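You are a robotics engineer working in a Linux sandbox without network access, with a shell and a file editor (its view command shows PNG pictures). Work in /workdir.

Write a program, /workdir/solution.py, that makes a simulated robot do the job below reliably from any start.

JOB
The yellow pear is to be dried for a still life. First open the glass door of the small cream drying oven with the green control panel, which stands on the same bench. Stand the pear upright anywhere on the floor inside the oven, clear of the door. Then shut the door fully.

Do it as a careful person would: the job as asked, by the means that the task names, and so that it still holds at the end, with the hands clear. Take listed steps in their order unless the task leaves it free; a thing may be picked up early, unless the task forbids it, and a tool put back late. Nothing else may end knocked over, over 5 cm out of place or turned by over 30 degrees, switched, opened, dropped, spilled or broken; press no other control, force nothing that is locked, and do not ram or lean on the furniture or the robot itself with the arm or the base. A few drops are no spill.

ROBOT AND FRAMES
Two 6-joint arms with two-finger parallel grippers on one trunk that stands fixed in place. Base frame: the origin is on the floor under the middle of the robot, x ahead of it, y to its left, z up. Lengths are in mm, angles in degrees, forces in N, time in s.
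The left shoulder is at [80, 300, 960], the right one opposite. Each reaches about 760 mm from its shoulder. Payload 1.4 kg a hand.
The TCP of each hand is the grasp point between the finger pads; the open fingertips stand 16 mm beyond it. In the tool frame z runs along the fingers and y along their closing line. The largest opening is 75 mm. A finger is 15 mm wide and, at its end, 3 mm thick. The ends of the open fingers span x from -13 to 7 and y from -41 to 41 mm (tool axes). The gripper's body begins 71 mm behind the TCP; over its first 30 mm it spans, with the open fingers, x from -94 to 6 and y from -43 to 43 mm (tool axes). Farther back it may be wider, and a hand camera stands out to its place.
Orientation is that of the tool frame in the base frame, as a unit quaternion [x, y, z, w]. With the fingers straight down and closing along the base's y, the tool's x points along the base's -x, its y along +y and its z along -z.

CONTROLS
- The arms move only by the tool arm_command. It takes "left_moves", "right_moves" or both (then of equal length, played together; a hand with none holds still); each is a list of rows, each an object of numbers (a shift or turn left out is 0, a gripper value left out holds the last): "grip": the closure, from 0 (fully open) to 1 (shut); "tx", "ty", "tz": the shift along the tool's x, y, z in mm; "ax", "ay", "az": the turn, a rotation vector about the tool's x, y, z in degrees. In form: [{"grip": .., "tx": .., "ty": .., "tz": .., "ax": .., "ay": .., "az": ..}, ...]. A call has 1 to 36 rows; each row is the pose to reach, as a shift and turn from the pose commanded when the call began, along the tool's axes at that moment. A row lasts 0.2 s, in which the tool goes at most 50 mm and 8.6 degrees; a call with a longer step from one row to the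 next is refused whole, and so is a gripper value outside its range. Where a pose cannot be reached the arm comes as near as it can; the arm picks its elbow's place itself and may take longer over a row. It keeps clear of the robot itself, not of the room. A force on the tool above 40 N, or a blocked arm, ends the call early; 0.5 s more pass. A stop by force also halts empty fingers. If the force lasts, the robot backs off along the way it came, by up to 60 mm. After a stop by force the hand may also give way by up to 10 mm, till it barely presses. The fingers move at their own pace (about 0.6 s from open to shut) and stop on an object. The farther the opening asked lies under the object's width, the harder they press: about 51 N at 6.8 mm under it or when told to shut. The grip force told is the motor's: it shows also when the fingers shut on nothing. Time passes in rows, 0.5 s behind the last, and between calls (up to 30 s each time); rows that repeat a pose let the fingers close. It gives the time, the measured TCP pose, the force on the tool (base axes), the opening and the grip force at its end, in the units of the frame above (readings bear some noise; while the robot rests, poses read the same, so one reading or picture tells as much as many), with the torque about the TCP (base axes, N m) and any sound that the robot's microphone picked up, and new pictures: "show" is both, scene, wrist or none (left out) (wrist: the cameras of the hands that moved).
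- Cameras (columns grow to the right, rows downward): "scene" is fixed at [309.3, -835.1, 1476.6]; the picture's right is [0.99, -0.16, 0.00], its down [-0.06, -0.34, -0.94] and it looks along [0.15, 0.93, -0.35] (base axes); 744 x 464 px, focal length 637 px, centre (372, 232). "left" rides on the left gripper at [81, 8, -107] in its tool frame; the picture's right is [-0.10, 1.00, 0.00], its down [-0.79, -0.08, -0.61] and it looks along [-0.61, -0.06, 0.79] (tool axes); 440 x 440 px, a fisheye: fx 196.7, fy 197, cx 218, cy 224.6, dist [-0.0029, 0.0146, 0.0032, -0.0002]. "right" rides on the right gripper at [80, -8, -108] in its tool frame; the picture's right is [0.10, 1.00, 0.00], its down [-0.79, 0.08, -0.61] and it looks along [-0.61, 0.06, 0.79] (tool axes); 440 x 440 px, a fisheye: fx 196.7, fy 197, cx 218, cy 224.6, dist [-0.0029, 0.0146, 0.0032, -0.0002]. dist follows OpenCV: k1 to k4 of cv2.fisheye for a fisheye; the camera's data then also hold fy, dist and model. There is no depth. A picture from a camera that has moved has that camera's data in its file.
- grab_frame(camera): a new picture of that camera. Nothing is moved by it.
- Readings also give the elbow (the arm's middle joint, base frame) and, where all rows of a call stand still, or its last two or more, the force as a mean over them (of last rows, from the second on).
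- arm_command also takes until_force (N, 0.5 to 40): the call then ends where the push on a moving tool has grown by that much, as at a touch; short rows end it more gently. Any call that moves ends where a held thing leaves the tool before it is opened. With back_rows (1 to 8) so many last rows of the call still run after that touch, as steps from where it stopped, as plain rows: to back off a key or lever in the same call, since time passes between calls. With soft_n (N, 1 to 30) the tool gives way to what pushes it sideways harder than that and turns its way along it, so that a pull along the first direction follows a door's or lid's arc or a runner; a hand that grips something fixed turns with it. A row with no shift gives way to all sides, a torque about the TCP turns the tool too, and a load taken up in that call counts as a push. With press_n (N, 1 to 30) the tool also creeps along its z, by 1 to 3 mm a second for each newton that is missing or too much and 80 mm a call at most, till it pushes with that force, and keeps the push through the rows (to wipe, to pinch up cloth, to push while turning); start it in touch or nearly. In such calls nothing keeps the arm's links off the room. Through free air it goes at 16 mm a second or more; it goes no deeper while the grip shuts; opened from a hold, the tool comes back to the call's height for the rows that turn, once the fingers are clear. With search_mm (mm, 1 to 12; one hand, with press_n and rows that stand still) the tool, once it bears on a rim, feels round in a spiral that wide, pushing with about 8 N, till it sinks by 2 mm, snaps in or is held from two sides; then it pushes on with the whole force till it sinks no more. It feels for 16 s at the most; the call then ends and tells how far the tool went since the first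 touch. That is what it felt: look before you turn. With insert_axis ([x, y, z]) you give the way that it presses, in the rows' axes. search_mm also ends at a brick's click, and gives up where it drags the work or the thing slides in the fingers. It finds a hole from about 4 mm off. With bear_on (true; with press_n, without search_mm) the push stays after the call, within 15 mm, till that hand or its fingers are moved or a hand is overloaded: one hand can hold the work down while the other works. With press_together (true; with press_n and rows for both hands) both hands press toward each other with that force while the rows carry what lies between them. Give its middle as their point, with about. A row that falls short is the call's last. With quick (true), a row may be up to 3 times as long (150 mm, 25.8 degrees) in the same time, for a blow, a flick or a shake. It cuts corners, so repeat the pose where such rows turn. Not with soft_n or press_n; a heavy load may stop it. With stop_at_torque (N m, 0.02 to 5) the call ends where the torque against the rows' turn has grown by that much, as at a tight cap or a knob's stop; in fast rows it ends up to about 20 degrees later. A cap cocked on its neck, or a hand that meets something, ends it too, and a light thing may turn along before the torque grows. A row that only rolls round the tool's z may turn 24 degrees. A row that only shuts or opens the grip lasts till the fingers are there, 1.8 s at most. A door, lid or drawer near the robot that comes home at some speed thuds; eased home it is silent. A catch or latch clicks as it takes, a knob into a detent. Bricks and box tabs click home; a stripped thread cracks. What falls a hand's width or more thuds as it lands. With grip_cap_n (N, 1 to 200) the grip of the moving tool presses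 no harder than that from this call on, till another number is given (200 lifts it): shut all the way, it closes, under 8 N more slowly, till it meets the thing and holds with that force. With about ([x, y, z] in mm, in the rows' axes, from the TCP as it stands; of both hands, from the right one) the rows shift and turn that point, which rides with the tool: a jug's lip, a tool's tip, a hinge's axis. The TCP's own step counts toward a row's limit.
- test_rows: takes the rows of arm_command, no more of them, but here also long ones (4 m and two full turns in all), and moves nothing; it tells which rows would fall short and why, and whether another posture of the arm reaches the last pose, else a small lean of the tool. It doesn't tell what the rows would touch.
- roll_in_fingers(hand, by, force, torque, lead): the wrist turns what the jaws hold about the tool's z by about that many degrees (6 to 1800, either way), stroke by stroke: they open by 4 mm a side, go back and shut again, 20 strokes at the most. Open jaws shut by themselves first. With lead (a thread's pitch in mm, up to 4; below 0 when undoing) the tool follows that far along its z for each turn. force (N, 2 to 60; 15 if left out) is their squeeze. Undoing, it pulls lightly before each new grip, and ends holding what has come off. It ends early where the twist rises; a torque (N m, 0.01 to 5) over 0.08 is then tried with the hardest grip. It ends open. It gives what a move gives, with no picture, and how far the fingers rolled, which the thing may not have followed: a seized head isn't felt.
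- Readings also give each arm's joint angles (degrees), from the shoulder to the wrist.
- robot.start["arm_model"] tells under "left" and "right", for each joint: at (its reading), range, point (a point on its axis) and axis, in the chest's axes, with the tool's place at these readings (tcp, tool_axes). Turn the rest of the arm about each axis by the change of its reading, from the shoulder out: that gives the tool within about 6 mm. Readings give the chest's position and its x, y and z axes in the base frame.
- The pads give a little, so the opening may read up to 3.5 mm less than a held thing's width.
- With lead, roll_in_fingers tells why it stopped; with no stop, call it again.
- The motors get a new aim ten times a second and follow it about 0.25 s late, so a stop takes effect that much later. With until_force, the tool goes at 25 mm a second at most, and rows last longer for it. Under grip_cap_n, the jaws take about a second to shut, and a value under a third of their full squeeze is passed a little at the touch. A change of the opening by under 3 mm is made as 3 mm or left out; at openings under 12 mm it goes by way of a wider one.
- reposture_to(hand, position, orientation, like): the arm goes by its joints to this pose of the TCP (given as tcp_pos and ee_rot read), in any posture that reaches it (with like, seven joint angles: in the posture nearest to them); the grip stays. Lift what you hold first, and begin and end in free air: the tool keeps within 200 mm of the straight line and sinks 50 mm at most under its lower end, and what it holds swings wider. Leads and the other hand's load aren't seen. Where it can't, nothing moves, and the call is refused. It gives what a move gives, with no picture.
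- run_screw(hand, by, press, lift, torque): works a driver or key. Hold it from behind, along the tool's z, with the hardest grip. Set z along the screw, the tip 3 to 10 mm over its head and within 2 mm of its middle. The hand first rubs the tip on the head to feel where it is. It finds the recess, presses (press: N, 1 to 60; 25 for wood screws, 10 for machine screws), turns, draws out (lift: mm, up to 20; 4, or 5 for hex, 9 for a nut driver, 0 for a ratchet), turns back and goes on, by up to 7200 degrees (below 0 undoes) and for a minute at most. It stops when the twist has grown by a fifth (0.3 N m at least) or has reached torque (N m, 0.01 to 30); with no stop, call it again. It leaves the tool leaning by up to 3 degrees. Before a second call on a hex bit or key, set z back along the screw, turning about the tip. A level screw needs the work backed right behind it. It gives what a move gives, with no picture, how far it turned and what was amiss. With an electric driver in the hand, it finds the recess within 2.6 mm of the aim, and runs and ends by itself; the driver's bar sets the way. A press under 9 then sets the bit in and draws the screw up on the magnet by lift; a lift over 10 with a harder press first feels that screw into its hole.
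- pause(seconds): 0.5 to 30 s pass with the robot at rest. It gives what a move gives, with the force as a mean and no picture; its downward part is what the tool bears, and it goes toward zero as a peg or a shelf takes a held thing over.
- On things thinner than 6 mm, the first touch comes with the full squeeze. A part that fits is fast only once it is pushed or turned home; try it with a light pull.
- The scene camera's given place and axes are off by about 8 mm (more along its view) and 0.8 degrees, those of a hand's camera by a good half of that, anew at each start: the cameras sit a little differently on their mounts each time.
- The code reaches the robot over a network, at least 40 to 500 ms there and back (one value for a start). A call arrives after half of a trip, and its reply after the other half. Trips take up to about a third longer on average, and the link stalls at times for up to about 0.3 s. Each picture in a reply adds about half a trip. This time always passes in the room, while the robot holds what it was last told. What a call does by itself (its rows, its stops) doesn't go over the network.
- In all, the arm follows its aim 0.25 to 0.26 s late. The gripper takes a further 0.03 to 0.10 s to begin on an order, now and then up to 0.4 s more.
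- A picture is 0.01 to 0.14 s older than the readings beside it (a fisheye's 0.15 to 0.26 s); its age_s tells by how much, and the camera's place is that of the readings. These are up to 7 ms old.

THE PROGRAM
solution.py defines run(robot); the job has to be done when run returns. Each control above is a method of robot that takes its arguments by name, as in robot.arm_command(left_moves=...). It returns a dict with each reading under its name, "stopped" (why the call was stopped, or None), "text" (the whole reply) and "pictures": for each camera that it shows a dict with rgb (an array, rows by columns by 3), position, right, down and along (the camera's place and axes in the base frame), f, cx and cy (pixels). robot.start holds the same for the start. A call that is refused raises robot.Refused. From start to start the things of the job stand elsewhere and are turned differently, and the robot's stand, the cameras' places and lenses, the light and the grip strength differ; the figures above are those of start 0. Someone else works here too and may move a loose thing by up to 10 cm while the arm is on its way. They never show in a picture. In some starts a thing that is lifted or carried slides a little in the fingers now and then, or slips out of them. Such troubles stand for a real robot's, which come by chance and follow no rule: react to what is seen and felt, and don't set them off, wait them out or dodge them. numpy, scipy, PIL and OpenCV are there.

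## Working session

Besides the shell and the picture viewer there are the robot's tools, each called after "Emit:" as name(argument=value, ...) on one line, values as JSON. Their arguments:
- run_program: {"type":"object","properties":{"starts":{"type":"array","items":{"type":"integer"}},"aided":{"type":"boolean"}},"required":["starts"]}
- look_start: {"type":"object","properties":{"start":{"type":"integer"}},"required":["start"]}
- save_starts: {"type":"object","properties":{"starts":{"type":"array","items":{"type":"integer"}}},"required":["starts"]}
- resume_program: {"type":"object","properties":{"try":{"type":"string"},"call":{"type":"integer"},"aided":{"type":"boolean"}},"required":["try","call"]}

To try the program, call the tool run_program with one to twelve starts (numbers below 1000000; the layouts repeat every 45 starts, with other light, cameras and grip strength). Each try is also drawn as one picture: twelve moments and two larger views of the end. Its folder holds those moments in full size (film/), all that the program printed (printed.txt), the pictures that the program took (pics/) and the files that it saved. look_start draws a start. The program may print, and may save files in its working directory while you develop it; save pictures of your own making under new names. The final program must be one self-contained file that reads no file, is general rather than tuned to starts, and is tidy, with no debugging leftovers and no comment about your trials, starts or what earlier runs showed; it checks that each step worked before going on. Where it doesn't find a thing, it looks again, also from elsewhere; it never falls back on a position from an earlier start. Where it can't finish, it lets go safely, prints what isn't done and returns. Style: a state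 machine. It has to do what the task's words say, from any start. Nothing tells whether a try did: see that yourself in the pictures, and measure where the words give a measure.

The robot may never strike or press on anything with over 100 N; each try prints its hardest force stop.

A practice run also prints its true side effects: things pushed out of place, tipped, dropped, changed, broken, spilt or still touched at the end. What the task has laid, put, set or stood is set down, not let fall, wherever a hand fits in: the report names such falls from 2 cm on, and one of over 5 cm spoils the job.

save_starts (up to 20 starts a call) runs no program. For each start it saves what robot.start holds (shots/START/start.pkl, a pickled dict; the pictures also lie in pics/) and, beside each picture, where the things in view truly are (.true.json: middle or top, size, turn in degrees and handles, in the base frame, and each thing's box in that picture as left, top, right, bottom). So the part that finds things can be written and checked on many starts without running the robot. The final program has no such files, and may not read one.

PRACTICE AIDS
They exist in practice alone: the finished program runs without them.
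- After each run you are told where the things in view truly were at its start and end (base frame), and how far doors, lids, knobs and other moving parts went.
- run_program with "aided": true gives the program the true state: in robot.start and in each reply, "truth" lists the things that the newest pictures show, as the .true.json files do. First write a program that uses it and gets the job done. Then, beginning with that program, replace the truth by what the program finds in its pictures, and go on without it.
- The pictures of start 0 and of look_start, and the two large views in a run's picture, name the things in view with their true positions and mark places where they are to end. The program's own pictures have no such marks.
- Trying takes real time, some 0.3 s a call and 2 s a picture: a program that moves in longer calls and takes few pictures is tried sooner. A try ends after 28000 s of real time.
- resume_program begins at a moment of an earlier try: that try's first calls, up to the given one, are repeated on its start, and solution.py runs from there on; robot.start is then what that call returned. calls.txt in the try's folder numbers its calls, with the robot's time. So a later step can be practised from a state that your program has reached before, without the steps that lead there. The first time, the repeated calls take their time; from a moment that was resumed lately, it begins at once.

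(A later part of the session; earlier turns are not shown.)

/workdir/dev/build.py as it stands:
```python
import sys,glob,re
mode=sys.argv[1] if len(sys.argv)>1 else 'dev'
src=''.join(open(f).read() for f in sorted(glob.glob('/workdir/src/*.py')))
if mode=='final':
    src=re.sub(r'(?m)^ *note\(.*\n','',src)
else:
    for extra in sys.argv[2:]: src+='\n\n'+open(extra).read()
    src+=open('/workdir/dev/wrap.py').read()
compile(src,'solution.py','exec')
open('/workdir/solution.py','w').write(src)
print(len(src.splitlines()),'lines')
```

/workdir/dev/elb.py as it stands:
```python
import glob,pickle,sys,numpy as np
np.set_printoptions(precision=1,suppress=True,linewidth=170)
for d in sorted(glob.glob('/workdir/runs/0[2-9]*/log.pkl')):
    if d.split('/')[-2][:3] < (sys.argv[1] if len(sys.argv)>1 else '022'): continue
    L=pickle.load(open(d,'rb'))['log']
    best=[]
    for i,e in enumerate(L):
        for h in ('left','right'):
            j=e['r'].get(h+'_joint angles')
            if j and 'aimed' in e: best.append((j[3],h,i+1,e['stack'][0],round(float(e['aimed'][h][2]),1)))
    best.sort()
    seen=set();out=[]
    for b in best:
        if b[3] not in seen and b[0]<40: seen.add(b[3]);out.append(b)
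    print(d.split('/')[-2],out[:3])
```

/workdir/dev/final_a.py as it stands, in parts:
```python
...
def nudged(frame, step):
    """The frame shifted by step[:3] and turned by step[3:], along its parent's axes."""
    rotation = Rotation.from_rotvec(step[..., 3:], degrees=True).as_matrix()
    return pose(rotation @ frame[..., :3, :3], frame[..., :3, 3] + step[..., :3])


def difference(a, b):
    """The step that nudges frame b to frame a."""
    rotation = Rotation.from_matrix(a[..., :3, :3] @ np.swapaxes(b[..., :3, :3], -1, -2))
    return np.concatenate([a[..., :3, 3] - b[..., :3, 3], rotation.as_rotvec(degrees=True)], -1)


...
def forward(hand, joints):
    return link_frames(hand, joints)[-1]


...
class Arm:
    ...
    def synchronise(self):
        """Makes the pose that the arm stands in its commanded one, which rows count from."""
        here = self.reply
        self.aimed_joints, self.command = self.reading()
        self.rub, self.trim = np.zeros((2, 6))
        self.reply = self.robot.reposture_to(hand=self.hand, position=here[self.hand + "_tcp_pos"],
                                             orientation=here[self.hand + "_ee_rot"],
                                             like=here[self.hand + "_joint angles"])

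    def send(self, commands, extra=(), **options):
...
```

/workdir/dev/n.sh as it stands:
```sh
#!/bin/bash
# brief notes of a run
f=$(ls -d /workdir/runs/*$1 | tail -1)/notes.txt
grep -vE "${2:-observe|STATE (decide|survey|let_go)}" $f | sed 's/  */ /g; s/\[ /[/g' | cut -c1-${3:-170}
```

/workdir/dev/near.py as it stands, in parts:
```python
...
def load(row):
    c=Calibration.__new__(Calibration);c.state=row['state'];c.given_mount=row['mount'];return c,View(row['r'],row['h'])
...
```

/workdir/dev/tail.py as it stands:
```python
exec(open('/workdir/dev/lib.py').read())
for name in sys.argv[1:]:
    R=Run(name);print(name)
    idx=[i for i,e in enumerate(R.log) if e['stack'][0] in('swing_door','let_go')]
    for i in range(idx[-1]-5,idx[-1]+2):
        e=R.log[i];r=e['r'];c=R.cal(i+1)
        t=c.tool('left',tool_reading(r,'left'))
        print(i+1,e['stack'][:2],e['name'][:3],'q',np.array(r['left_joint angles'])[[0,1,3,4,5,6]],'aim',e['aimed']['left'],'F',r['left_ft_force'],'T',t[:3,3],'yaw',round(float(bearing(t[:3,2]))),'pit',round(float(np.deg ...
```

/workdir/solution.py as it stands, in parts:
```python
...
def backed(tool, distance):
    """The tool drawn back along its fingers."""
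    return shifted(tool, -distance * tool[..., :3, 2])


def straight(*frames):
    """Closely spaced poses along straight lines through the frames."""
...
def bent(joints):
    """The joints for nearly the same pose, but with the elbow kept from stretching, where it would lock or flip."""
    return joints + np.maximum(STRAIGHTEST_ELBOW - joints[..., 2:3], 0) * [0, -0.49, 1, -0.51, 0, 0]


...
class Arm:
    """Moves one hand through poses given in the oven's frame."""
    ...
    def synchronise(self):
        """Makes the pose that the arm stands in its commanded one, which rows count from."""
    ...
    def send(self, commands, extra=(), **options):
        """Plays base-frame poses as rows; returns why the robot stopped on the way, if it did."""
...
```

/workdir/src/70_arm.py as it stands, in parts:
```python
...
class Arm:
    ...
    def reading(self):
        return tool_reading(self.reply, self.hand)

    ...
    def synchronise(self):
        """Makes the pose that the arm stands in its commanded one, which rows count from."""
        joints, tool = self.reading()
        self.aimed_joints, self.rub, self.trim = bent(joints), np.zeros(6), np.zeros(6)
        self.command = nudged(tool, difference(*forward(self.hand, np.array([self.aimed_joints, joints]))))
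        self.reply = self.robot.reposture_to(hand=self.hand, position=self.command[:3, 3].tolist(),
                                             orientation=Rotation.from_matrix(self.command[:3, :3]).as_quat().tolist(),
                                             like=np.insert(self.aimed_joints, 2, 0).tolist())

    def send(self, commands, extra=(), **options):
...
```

```bash
cd /workdir; python dev/tail.py 032_start87 032_start88 032_start0 032_start72 | cut -c1-200; python dev/elb.py 032; for s in 87 88 0 72; do bash dev/n.sh 032_start$s | grep -E "door by|door near|!!"; done
```

```text
032_start87
120 ['swing_door', 'go'] arm q [ 41.1  33.3  87.7 -25.4 136.3   6.5] aim [ 41.   33.1  87.6 -25.7 135.2   6.7] F [-5.0, 4.6, 0.8] T [ -94.2 -279.2  156.4] yaw 5 pit 5  
121 ['swing_door', 'go'] arm q [ 36.9  44.3  69.5 -19.2 127.5   5.3] aim [ 36.9  44.2  69.2 -19.2 127.    5.5] F [-8.8, 5.6, -0.2] T [ -33.6 -293.9  156.5] yaw 1 pit 5  
122 ['swing_door', 'follow'] arm q [ 36.4  46.   65.8 -16.3 126.9   5.7] aim [ 36.1  46.8  64.7 -17.3 126.2   5.4] F [-13.0, 7.2, 0.3] T [ -25.9 -294.3  156.2] yaw 0 pit 6  click
123 ['let_go', 'follow'] arm q [ 36.6  45.9  65.8 -16.2 127.2   5.8] aim [ 36.4  46.   65.8 -16.1 126.9   5.7] F [4.9, -3.5, 1.3] T [ -27.3 -296.   157.1] yaw 1 pit 6  
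124 ['let_go', 'set_fingers'] arm q [ 36.6  45.9  65.8 -16.2 127.2   5.8] aim [ 36.4  46.   65.8 -16.1 126.9   5.7] F [0.6, 0.3, -0.1] T [ -27.3 -295.9  156.9] yaw 1 pit 6  
125 ['let_go', 'go_straight'] arm q [ 40.6  34.7  83.7 -21.8 130.8   6.1] aim [ 40.6  34.4  83.7 -22.1 131.1   6.4] F [7.8, -6.2, 0.7] T [ -85.2 -294.7  158.6] yaw 0 pit 7  
126 ['survey', 'withdraw'] arm q [ 27.1 -46.7 117.   47.4  89.7   1.6] aim [ 27.6 -46.3 116.9  47.3  90.    1.7] F [-1.4, -3.7, -4.8] T [-412.3  -83.7  245. ] yaw -28 pit 30  
032_start88
107 ['swing_door', 'go'] arm q [ 42.8  32.2  88.1 -28.1 141.5   5.4] aim [ 43.   32.4  88.  -28.4 140.    5.8] F [-5.0, 5.1, -1.8] T [ -93.8 -274.8  160.6] yaw 10 pit 5  
108 ['swing_door', 'go'] arm q [ 38.7  43.   70.5 -22.3 133.2   4.1] aim [ 38.7  43.3  70.2 -22.6 131.7   4.2] F [-6.5, 4.3, 0.2] T [ -33.9 -289.7  160.3] yaw 6 pit 5  
109 ['swing_door', 'follow'] arm q [ 37.6  45.4  66.4 -20.8 130.6   3.8] aim [ 37.9  45.8  65.8 -20.9 130.9   4.1] F [-7.3, 5.3, -0.2] T [ -20.4 -292.7  160.4] yaw 4 pit 5  click
110 ['let_go', 'follow'] arm q [ 37.5  45.3  66.2 -20.7 130.5   3.7] aim [ 37.6  45.4  66.3 -20.8 130.5   3.8] F [3.9, -2.7, 1.4] T [ -19.7 -291.2  161.5] yaw 4 pit 5  
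111 ['let_go', 'set_fingers'] arm q [ 37.5  45.3  66.6 -20.7 130.3   3.7] aim [ 37.6  45.4  66.3 -20.8 130.5   3.8] F [2.3, -0.8, -0.3] T [ -20.3 -291.1  157.7] yaw 4 pit 5  
112 ['let_go', 'go_straight'] arm q [ 42.3  35.1  83.3 -26.5 135.2   4.4] aim [ 42.3  34.6  83.2 -26.3 135.1   4.6] F [5.0, -3.0, 0.3] T [ -79.7 -297.3  160.2] yaw 4 pit 5  
113 ['survey', 'withdraw'] arm q [ 28.1 -47.1 118.3  42.4  88.7  -0.4] aim [ 28.3 -46.5 117.9  42.6  88.9  -0.4] F [-0.8, -1.9, -1.6] T [-401.5  -85.9  239.9] yaw -29 pit 30  
032_start0
90 ['swing_door', 'go'] arm q [ 37.4  34.4  87.1 -20.8 124.3   1.3] aim [ 37.4  34.5  86.8 -21.3 123.4   1.2] F [-1.4, -1.1, -0.7] T [ -94.6 -279.6  157.7] yaw -3 pit 5  
91 ['swing_door', 'go'] arm q [ 33.6  47.1  65.4 -12.3 116.2   0.5] aim [ 33.6  47.1  65.4 -12.9 115.6   0.3] F [-6.5, 3.9, -0.3] T [ -33.6 -294.8  157.7] yaw -7 pit 6  
92 ['swing_door', 'follow'] arm q [ 33.   49.7  60.3  -9.6 115.1   0.5] aim [ 32.9  50.   60.2 -10.6 114.9   0.3] F [-10.2, 7.2, 0.6] T [ -22.9 -296.1  157.8] yaw -8 pit 6  click
93 ['let_go', 'follow'] arm q [ 33.1  49.6  60.6  -9.7 115.2   0.5] aim [ 33.   49.8  60.3  -9.6 115.    0.4] F [-1.9, 0.9, 1.2] T [ -23.9 -296.5  158.1] yaw -8 pit 6  
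94 ['let_go', 'set_fingers'] arm q [ 33.1  49.5  60.7  -9.7 115.2   0.5] aim [ 33.   49.8  60.3  -9.6 115.    0.4] F [1.2, -0.6, -0.2] T [ -24.1 -296.6  158.2] yaw -8 pit 6  
95 ['let_go', 'go_straight'] arm q [ 35.7  36.3  82.9 -18.  117.4   0.7] aim [ 35.9  35.7  83.1 -18.2 118.    0.8] F [1.2, 0.6, -0.9] T [ -80.2 -287.9  159.2] yaw -8 pit 6  
96 ['survey', 'withdraw'] arm q [ 26.4 -47.1 119.3  51.3  89.8  -2.6] aim [ 26.8 -46.6 119.   51.6  90.   -2.1] F [-0.1, -1.3, -3.5] T [-436.9  -77.3  243.2] yaw -27 pit 29  
032_start72
87 ['swing_door', 'go'] arm q [ 41.6  33.4  87.4 -26.2 136.8   3.7] aim [ 41.6  33.2  87.4 -26.5 135.6   3.6] F [-6.6, 5.5, -0.7] T [ -92.7 -278.6  156.9] yaw 6 pit 5  
88 ['swing_door', 'go'] arm q [ 37.4  43.8  70.2 -20.5 128.2   2.5] aim [ 37.4  44.   69.5 -20.4 127.1   2.3] F [-5.0, 3.6, -0.5] T [ -34.3 -292.3  157.2] yaw 1 pit 5  
89 ['swing_door', 'follow'] arm q [ 36.9  45.7  65.7 -16.3 128.    3.2] aim [ 36.6  46.5  65.1 -18.5 126.4   2.2] F [-13.1, 6.8, -0.2] T [ -26.9 -292.3  156.8] yaw 1 pit 6  click
90 ['let_go', 'follow'] arm q [ 37.2  45.6  65.6 -16.1 128.5   3.5] aim [ 36.9  45.7  65.8 -16.4 128.1   3.2] F [3.0, -2.7, -0.7] T [ -28.5 -293.6  158. ] yaw 2 pit 6  
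91 ['let_go', 'set_fingers'] arm q [ 37.2  45.6  65.6 -16.  128.5   3.7] aim [ 36.9  45.7  65.8 -16.4 128.1   3.2] F [4.1, -3.1, 0.0] T [ -28.6 -293.6  157.5] yaw 2 pit 6  
92 ['let_go', 'go_straight'] arm q [ 41.3  34.9  82.8 -21.6 132.3   4. ] aim [ 41.4  34.4  83.2 -21.9 132.4   4. ] F [6.7, -5.6, 0.9] T [ -85.  -294.4  159.3] yaw 2 pit 7  
93 ['survey', 'withdraw'] arm q [ 28.6 -46.8 117.9  45.2  89.9  -1.2] aim [ 28.  -46.2 117.6  45.4  89.2  -1.6] F [1.6, 0.2, -3.3] T [-409.3  -82.1  240.8] yaw -29 pit 30  
032_start0 [(26.5, 'left', 67, 'carry_pear', 29.6), (26.8, 'left', 68, 'set_pear_down', 29.6)]
032_start72 [(36.8, 'left', 66, 'carry_pear', 38.5), (36.8, 'left', 67, 'set_pear_down', 38.5)]
032_start87 [(31.1, 'left', 100, 'set_pear_down', 30.9), (32.5, 'left', 99, 'carry_pear', 30.9)]
032_start88 [(35.9, 'left', 88, 'set_pear_down', 37.6), (39.7, 'left', 84, 'carry_pear', 38.5)]
[39] door near 0.0 expected 0.0
[45] door by hand 103.4 [-281.8 104.3 157.9] [-5.2, -3.2, -0.3] 9.8 None
[116] door near 104.0 expected 103.36962090641629
[122] !! ['swing_door', 'follow'] heard: click
[122] door by hand 0.0 [-28.9 -294.3 156.5] [-13.0, 7.2, 0.3] 9.4 None
[23] !! ['carry_pear', 'travel'] stopped in row 5 (right hand): the held thing left the tool; the commanded pose is now the measured one
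[60] door near 0.0 expected 0.0
[66] door by hand 103.5 [-277.9 103.3 158.3] [-0.3, -4.2, 0.0] 9.1 None
[103] door near 104.5 expected 103.45953488879019
[109] !! ['swing_door', 'follow'] heard: click
[109] door by hand 0.0 [-23.4 -292.9 160.6] [-7.3, 5.3, -0.2] 8.4 None
[41] door near 0.0 expected 0.0
[47] door by hand 107.5 [-274.9 125. 157.3] [-7.0, -2.0, -2.8] 9.9 None
[86] door near 107.5 expected 107.51930142815229
[92] !! ['swing_door', 'follow'] heard: click
[92] door by hand 0.0 [-25.8 -295.7 158.1] [-10.2, 7.2, 0.6] 8.8 None
[40] door near 0.0 expected 0.0
[46] door by hand 102.9 [-281.1 101.5 161. ] [-4.2, -2.2, 0.9] 9.9 None
[83] door near 102.5 expected 102.92477793341192
[89] !! ['swing_door', 'follow'] heard: click
[89] door by hand 0.0 [-29.9 -292.4 157.1] [-13.1, 6.8, -0.2] 9.2 None
```

```bash
cd /workdir; python dev/build.py final; cat >> solution.py <<'E'


def run(robot):
    arm = Arm(robot, "left", None)
    print(arm.reply["left_joint angles"], arm.reply["left_tcp_pos"])
    arm.synchronise()
    print(arm.reply["left_joint angles"], arm.reply["left_tcp_pos"], arm.reply["stopped"], arm.reply["clock"])
    print(arm.send(straight(arm.command, backed(arm.command, 60))))
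    print(arm.reply["left_joint angles"], arm.reply["left_tcp_pos"], arm.command[:3, 3])
E
```

```text
1623 lines
```

Emit:
resume_program(try="028_start87", call=97)

```text
start 87: the program ran to its end; ended at 295 s after 2 calls; force stops 0; side effects: none; picture: runs/033_start87/film.png
truly, at the start (base frame, mm): drying cabinet door middle [690.0, 114.0, 1050.0], turned to 0.0 degrees (shut 0.0, open 115.0); pear middle [487.0, 2.0, 928.0], turned -162.0 degrees; hare transfer film middle [451.0, -325.0, 880.0], turned -90.0 degrees; bird film negative middle [456.0, 285.0, 880.0], turned -91.0 degrees; cream coaster blank middle [456.0, -210.0, 882.0], turned -90.0 degrees; boat transfer film middle [451.0, -435.0, 880.0], turned -90.0 degrees; cyanotype sheet middle [461.0, 460.0, 880.0], turned -90.0 degrees; white coaster blank middle [478.0, -548.0, 882.0], turned 0.0 degrees; plate bench left drawer middle [609.0, -158.0, 760.0], slid to 0.0 (shut 0.0, open 360.0); orange polymer plate middle [461.0, 640.0, 881.0], turned -88.0 degrees; heat press die middle [656.0, -450.0, 964.0], slid to 0.0 (shut 0.0, open 24.0); heat press power switch middle [576.0, -588.0, 920.0], turned to 0.0 degrees (shut 0.0, open 90.0); screen squeegee middle [458.0, -670.0, 891.0], turned -90.0 degrees; plate bench far left drawer middle [609.0, 527.0, 760.0], slid to 0.0 (shut 0.0, open 360.0); exposure unit start button middle [626.0, 550.0, 975.0], slid to -0.0 (shut 0.0, open 4.0); heat press middle [689.0, -492.0, 990.0], turned -90.0 degrees
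truly, at the end (base frame, mm): drying cabinet door middle [690.0, 114.0, 1050.0], turned to 0.0 degrees (shut 0.0, open 115.0); pear middle [767.0, 110.0, 979.0], turned -147.0 degrees; drying cabinet power switch middle [685.0, -85.0, 980.0], turned to 0.0 degrees (shut 0.0, open 90.0); cream coaster blank middle [456.0, -210.0, 882.0], turned -90.0 degrees; plate bench left drawer middle [609.0, -158.0, 760.0], slid to 0.0 (shut 0.0, open 360.0); drying cabinet middle [850.0, 75.0, 1025.0], turned -90.0 degrees; hare transfer film middle [451.0, -325.0, 880.0], turned -90.0 degrees; heat press lever middle [593.0, -450.0, 1194.0], turned to -0.0 degrees (shut 0.0, open 42.0); heat press die middle [656.0, -450.0, 964.0], slid to 0.0 (shut 0.0, open 24.0); boat transfer film middle [451.0, -435.0, 880.0], turned -90.0 degrees; bird film negative middle [456.0, 285.0, 880.0], turned -91.0 degrees
truly, parts that move: drying cabinet door turns from 0 (shut) to 115 (open) degrees: 0 at the start, 0 to 0 on the way, 0 at the end; plate bench left drawer slides from 0 (shut) to 360 (open) mm: 0 at the start, 0 to 0 on the way, 0 at the end; heat press die slides from 0 (shut) to 24 (open) mm: 0 at the start, 0 to 0 on the way, 0 at the end; heat press power switch turns from 0 (shut) to 90 (open) degrees: 0 at the start, 0 to 0 on the way, 0 at the end; plate bench far left drawer slides from 0 (shut) to 360 (open) mm: 0 at the start, 0 to 0 on the way, 0 at the end; exposure unit start button slides from 0 (shut) to 4 (open) mm: -0 at the start, -0 to -0 on the way, -0 at the end; drying cabinet power switch turns from 0 (shut) to 90 (open) degrees: 0 at the start, 0 to 0 on the way, 0 at the end; drying cabinet fan turns from 0 (shut) to 360 (open) degrees: 0 at the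 start, 0 to 0 on the way, 0 at the end
[46.3, 75.5, 0.0, 2.3, 29.2, 161.5, 19.6] [602.4, -46.1, 1055.1]
[46.3, 75.4, 0.0, 3.4, 28.5, 161.4, 19.0] [603.1, -46.6, 1051.4] None 292.5
None
[51.9, 73.0, 0.0, 1.6, 40.7, 166.7, 28.7] [551.5, -72.7, 1068.5] [ 549.21464291  -72.80328477 1061.25290104]
```

```bash
cd /workdir; python - <<'E'
def sub(f,a,b):
    s=open(f).read();assert s.count(a)==1,(f,a);open(f,'w').write(s.replace(a,b))
sub('src/70_arm.py','''        joints, tool = self.reading()
        self.aimed_joints, self.rub, self.trim = bent(joints), np.zeros(6), np.zeros(6)
        self.command = nudged(tool, difference(*forward(self.hand, np.array([self.aimed_joints, joints]))))
        self.reply = self.robot.reposture_to(hand=self.hand, position=self.command[:3, 3].tolist(),
                                             orientation=Rotation.from_matrix(self.command[:3, :3]).as_quat().tolist(),
                                             like=np.insert(self.aimed_joints, 2, 0).tolist())
''','''        here = self.reply
        self.aimed_joints, self.command = self.reading()
        self.rub, self.trim = np.zeros((2, 6))
        self.reply = self.robot.reposture_to(hand=self.hand, position=here[self.hand + "_tcp_pos"],
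                                             orientation=here[self.hand + "_ee_rot"],
                                             like=here[self.hand + "_joint angles"])
''')
E
python dev/build.py final; diff dev/final_a.py solution.py; python -m pyflakes solution.py 2>&1 | head; awk 'length>120' solution.py | wc -l; sed -n 1,30p solution.py; grep -n "#" solution.py | cut -c1-170 | grep -v -- "------"; python -c "
import random;random.seed();print(random.sample(range(100,999999),12))"
```

```text
1623 lines
129c129
< STRETCHED_ELBOW = np.degrees(np.arctan2(-FOREARM[0], FOREARM[2]))
---
> STRETCHED_ELBOW, STRAIGHTEST_ELBOW = np.degrees(np.arctan2(-FOREARM[0], FOREARM[2])), 23.0
168a169,178
> def spare_reach(joints):
>     """How much farther the wrist could reach out."""
>     return (UPPER_ARM + norm(FOREARM)) * (1 - np.cos(np.radians(joints[..., 2] - STRETCHED_ELBOW) / 2))
> 
> 
> def bent(joints):
>     """The joints for nearly the same pose, but with the elbow kept from stretching, where it would lock or flip."""
>     return joints + np.maximum(STRAIGHTEST_ELBOW - joints[..., 2:3], 0) * [0, -0.49, 1, -0.51, 0, 0]
> 
> 
882,883c892,893
<         spare_reach = 516 * (1 - np.cos(np.radians(joints[:, 2] - STRETCHED_ELBOW) / 2))
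<         leeway = np.minimum(10 + 5 * np.minimum(joints - JOINT_LOW, JOINT_HIGH - joints).min(-1), 2 * spare_reach)
---
>         spare_turn = np.minimum(joints - JOINT_LOW, JOINT_HIGH - joints).min(-1)
>         leeway = np.minimum(10 + 5 * spare_turn, 2 * spare_reach(joints))
970c980
<     The hand keeps its slope and swivels about the handle's bar where the arm needs it."""
---
>     The hand keeps its slope and swivels about the handle's bar, so that the arm has room and reach to spare."""
980c990
<     holding += 0.05 * (swivel.reshape(shape) / 90) ** 2
---
>     holding += (0.05 * (swivel / 90) ** 2 + np.exp(-spare_reach(space.joints(tools)) / 18)).reshape(shape)
1142a1153
> MOST_LAG = 55.0  # mm that the tool may rest off its command
1191a1203,1204
>         if not stopped and norm(difference(self.reading()[1], self.command)[:3]) > MOST_LAG:
>             stopped = "left behind by its command"
1199c1212
<         joints = solve_joints(self.hand, self.calibration.oven() @ tools) - self.calibration.offsets(self.hand)
---
>         joints = bent(solve_joints(self.hand, self.calibration.oven() @ tools) - self.calibration.offsets(self.hand))
1257a1271
> PRESSES = (12, 20), (24, 28), (36, 34)  # mm beyond the shut door and the most N, till the catch clicks
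1477c1491
<             for depth, force in ((14, 22), (26, 34)) if angles[-1] == 0 else ():
---
>             for depth, force in PRESSES if angles[-1] == 0 else ():
python3.13: No module named pyflakes
0
"""Opens the drying oven, stands the pear inside and shuts the door.

The hand cameras find the oven by its edges and the pear by its colour and outline.
Each view of the oven also corrects the readings of the soft arms. All moves are
planned in the oven's frame, clear of the bench, the oven, the door and the robot.

The state machine (class Job) looks, decides on one step, does it and looks again:

    find_oven -> survey (-> search_pear) -> decide
    decide -> take_handle -> swing_door -> let_go -> survey
    decide -> take_pear -> carry_pear -> set_pear_down -> survey
    any setback -> recover -> let_go -> survey

A pear that is in the door's way, or has fallen over, is first stood beside the door's sweep.
Lengths are in mm, angles in degrees, forces in N.
"""

from typing import NamedTuple

import cv2
import numpy as np
from scipy.ndimage import map_coordinates
from scipy.optimize import least_squares
from scipy.sparse.csgraph import dijkstra
from scipy.spatial.transform import Rotation

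X_AXIS, Y_AXIS, Z_AXIS = np.eye(3)


# ------------------------------------------------------------------ geometry
333:# The oven's frame has its origin on the bench under the door's hinge; x points
334:# into the oven, y to the left and z up. All plans are made in this frame.
344:# The pear's frame has its origin in the belly and z toward the stem. The outline
345:# gives radius and height, from the middle of the foot to the top.
350:PEAR_SIZE = 68.0  # the root of the area that it shows
378:    corner = FRONT + 3  # rounded edges show a little behind the front
379:    lines = (patch_lines(-333.5, -391.7, 208.6, 228.9, -1, 3)  # display
380:             + patch_lines(-330.2, -395, 67.8, 132.2, 1, 7)    # plate of the power knob
811:# Spheres (x, y, z, radius) that cover the robot's parts, each in its link's frame.
823:# Boxes (low corner, high corner): in the oven's frame, the door's and the base frame.
826:    [(BENCH_EDGE - 25, -2000, -900), (600, 2000, -70)],                          # drawers
832:    [(-10, -395, 65), (FRONT, -335, 200)],                                       # controls
833:    [(-150, 230, 0), (400, 700, 150)],                                           # neighbours on the bench
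836:                       [(-41, -301, 118), (-31, -291, 222)],                     # the handle and its posts
914:            gaps.append(carry(inverse(self.oven), parts[-1][..., :3])[..., :1, 0] - BENCH_EDGE - 15)  # over the bench
999:        reached = reached[:-2]  # short of the arm's limits, so that a hand can take over there
1030:ALL_GRASPS = grasps_at(np.arange(-255, 46, 7.5))  # all round, but for the stem
1152:FAST, CAREFUL, SLOW, CREEPING, PRESSING = 36.0, 18.0, 7.0, 4.0, 2.5  # mm in a row of 0.2 s
1153:MOST_LAG = 55.0  # mm that the tool may rest off its command
1154:JOINT_LEVER = np.array([6.0, 10, 6, 5, 0, 0])  # mm that a degree of each joint counts as
1155:FRICTION_LAG = np.array([0.2, 0.55, 0.4, 0.5, 0.3, 0.25])  # degrees that each joint stops short
1156:PEAR_SAG = np.array([0, 0.1, 0.1, 0.37, 0.37, 0.37])  # degrees that it gives, per mm/degree of lever
1270:PEAR_GRIP = 20  # N: enough to carry the pear, and gentle on it
1271:PRESSES = (12, 20), (24, 28), (36, 34)  # mm beyond the shut door and the most N, till the catch clicks
1273:LEAST_HOLD = 20.0  # the fingers stand wider apart than this while they hold any part of the pear
1274:NARROWINGS, SLIDES = (0, 11, 31, 38), (0, 25, 44, 57)  # how far they close as it sinks between them
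1276:FAR = 330.0  # views from farther off are too rough to grasp by
1315:    # ---- looking and getting about
1378:    # ---- states
1528:        self.held[1, 3] = 0  # the fingers have centred it
[27510, 738900, 798121, 998126, 308699, 833912, 877615, 359990, 698426, 563412, 239153, 379311]
```

```bash
cd /workdir; cp solution.py dev/final_b.py; cp -r src src_bak_final_b; ls shots | tr '\n' ' '; echo; python - <<'E'
import json,glob
for n in range(45):
    fs=glob.glob(f'shots/{n}/pics/*scene*.true.json')+glob.glob(f'shots/{n}/pics/*.true.json')
    T={}
    for f in fs:
        t=json.load(open(f));t=t['things'] if isinstance(t,dict) else t
        for x in t:T[x['name']]=x
    d=T.get('drying cabinet door');p=T.get('pear')
    if d and (abs(d['centre'][0]-690)>3 or abs(d['centre'][1]-114)>3): print(n,d['centre'],d.get('pivot'),d.get('handles'),p and p['centre'],[T.get(k,{}).get('centre',T.get(k,{}).get('top')) for k in ('drying cabinet floor',)])
E
sed -n 331,375p solution.py
```

```text
0 1 10 11 12 13 14 15 16 17 18 19 2 20 21 22 23 24 25 26 27 28 29 3 30 31 32 33 34 35 36 37 38 39 4 40 41 42 43 44 5 6 7 8 9 
1 [690.0, -286.0, 1050.0] [684.0, -122.0, 880.0] [[649.0, -418.0, 1050.0]] [516.0, -441.0, 928.0] [[830.0, -280.0, 930.0]]
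4 [690.0, -286.0, 1050.0] [684.0, -122.0, 880.0] [[649.0, -418.0, 1050.0]] [444.0, -439.0, 928.0] [None]
6 [840.0, -36.0, 1050.0] [834.0, 128.0, 880.0] [[799.0, -168.0, 1050.0]] [675.0, -176.0, 928.0] [None]
16 [690.0, 64.0, 1050.0] [684.0, 228.0, 880.0] [[649.0, -68.0, 1050.0]] [481.0, -23.0, 928.0] [None]
17 [690.0, 64.0, 1050.0] [684.0, 228.0, 880.0] [[649.0, -68.0, 1050.0]] [430.0, -63.0, 928.0] [None]
18 [640.0, 464.0, 1050.0] [634.0, 628.0, 880.0] [[599.0, 332.0, 1050.0]] [553.0, 302.0, 928.0] [None]
20 [690.0, 314.0, 1050.0] [684.0, 478.0, 880.0] [[649.0, 182.0, 1050.0]] [530.0, 143.0, 928.0] [None]
21 [639.0, -478.0, 1050.0] [751.0, -358.0, 880.0] [[517.0, -542.0, 1050.0]] [351.0, -505.0, 928.0] [None]
24 [690.0, 314.0, 1050.0] [684.0, 478.0, 880.0] [[649.0, 182.0, 1050.0]] [465.0, 197.0, 928.0] [None]

# -------------------------------------------------------- shapes of the things
# The oven's frame has its origin on the bench under the door's hinge; x points
# into the oven, y to the left and z up. All plans are made in this frame.

FRONT, OVEN_LEFT, PANEL_LEFT, OVEN_RIGHT, OVEN_HEIGHT = 16.0, 0.5, -317.5, -406.5, 286.0
CHAMBER_LEFT, CHAMBER_RIGHT, CHAMBER_BACK, FLOOR, CEILING = -13.0, -303.0, 270.0, 50.0, 270.5
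DOOR_WIDTH, DOOR_THICKNESS, DOOR_BOTTOM, DOOR_TOP, DOOR_STOP = 316.0, 13.0, 53.0, 286.5, 115.0
WINDOW = (-28.5, -278.3, 80.4, 258.5)
HANDLE, HANDLE_RADIUS = np.array([-36.0, -296, 170]), 5.0
PANEL_MIDDLE = np.array([FRONT, -363, 190])
BENCH_EDGE = -303.0

# The pear's frame has its origin in the belly and z toward the stem. The outline
# gives radius and height, from the middle of the foot to the top.
BELLY = 30.0
PEAR_OUTLINE = np.array([(0, 0), (15, 0), (26.5, 8.5), (32.2, 24), (31.7, 36), (26, 55),
                         (16.2, 74), (12.8, 87.5), (3.8, 97), (0, 97)]) - [0, BELLY]
PEAR_RADIUS, MOST_STANDING_LEAN, LYING_LEAN = 33.0, 22.0, 113.0
PEAR_SIZE = 68.0  # the root of the area that it shows
PEAR_SPHERES = np.array([(0, 0, 1, 31), (0, 0, 28, 23), (0, 0, 52, 14), (0, 0, 73, 6)], float)
PEAR_RINGS = np.stack([np.insert(PEAR_OUTLINE, 1, 0, 1) @ turn("z", spin) for spin in range(0, 360, 20)], 1)
PEAR_SLICES = np.concatenate([PEAR_RINGS[:-1], PEAR_RINGS[1:]], 1)


def door_pose(angle):
    return pose(turn("z", -np.asarray(angle, float)))


def upright_lines(x, y, low, high, rising, measure, count):
    return [((x, y, low), (x, y, high), rising * Y_AXIS, measure, count)]


def level_lines(x, left, right, z, rising, measure, count):
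    return [((x, left, z), (x, right, z), rising * Z_AXIS, measure, count)]


def patch_lines(left, right, low, high, brighter, count):
    return (upright_lines(FRONT, left, low, high, -brighter, BRIGHT, count)
            + upright_lines(FRONT, right, low, high, brighter, BRIGHT, count)
            + level_lines(FRONT, left, right, low, brighter, BRIGHT, 7)
            + level_lines(FRONT, left, right, high, -brighter, BRIGHT, 7))


def oven_edges(eye, door_shut):
```

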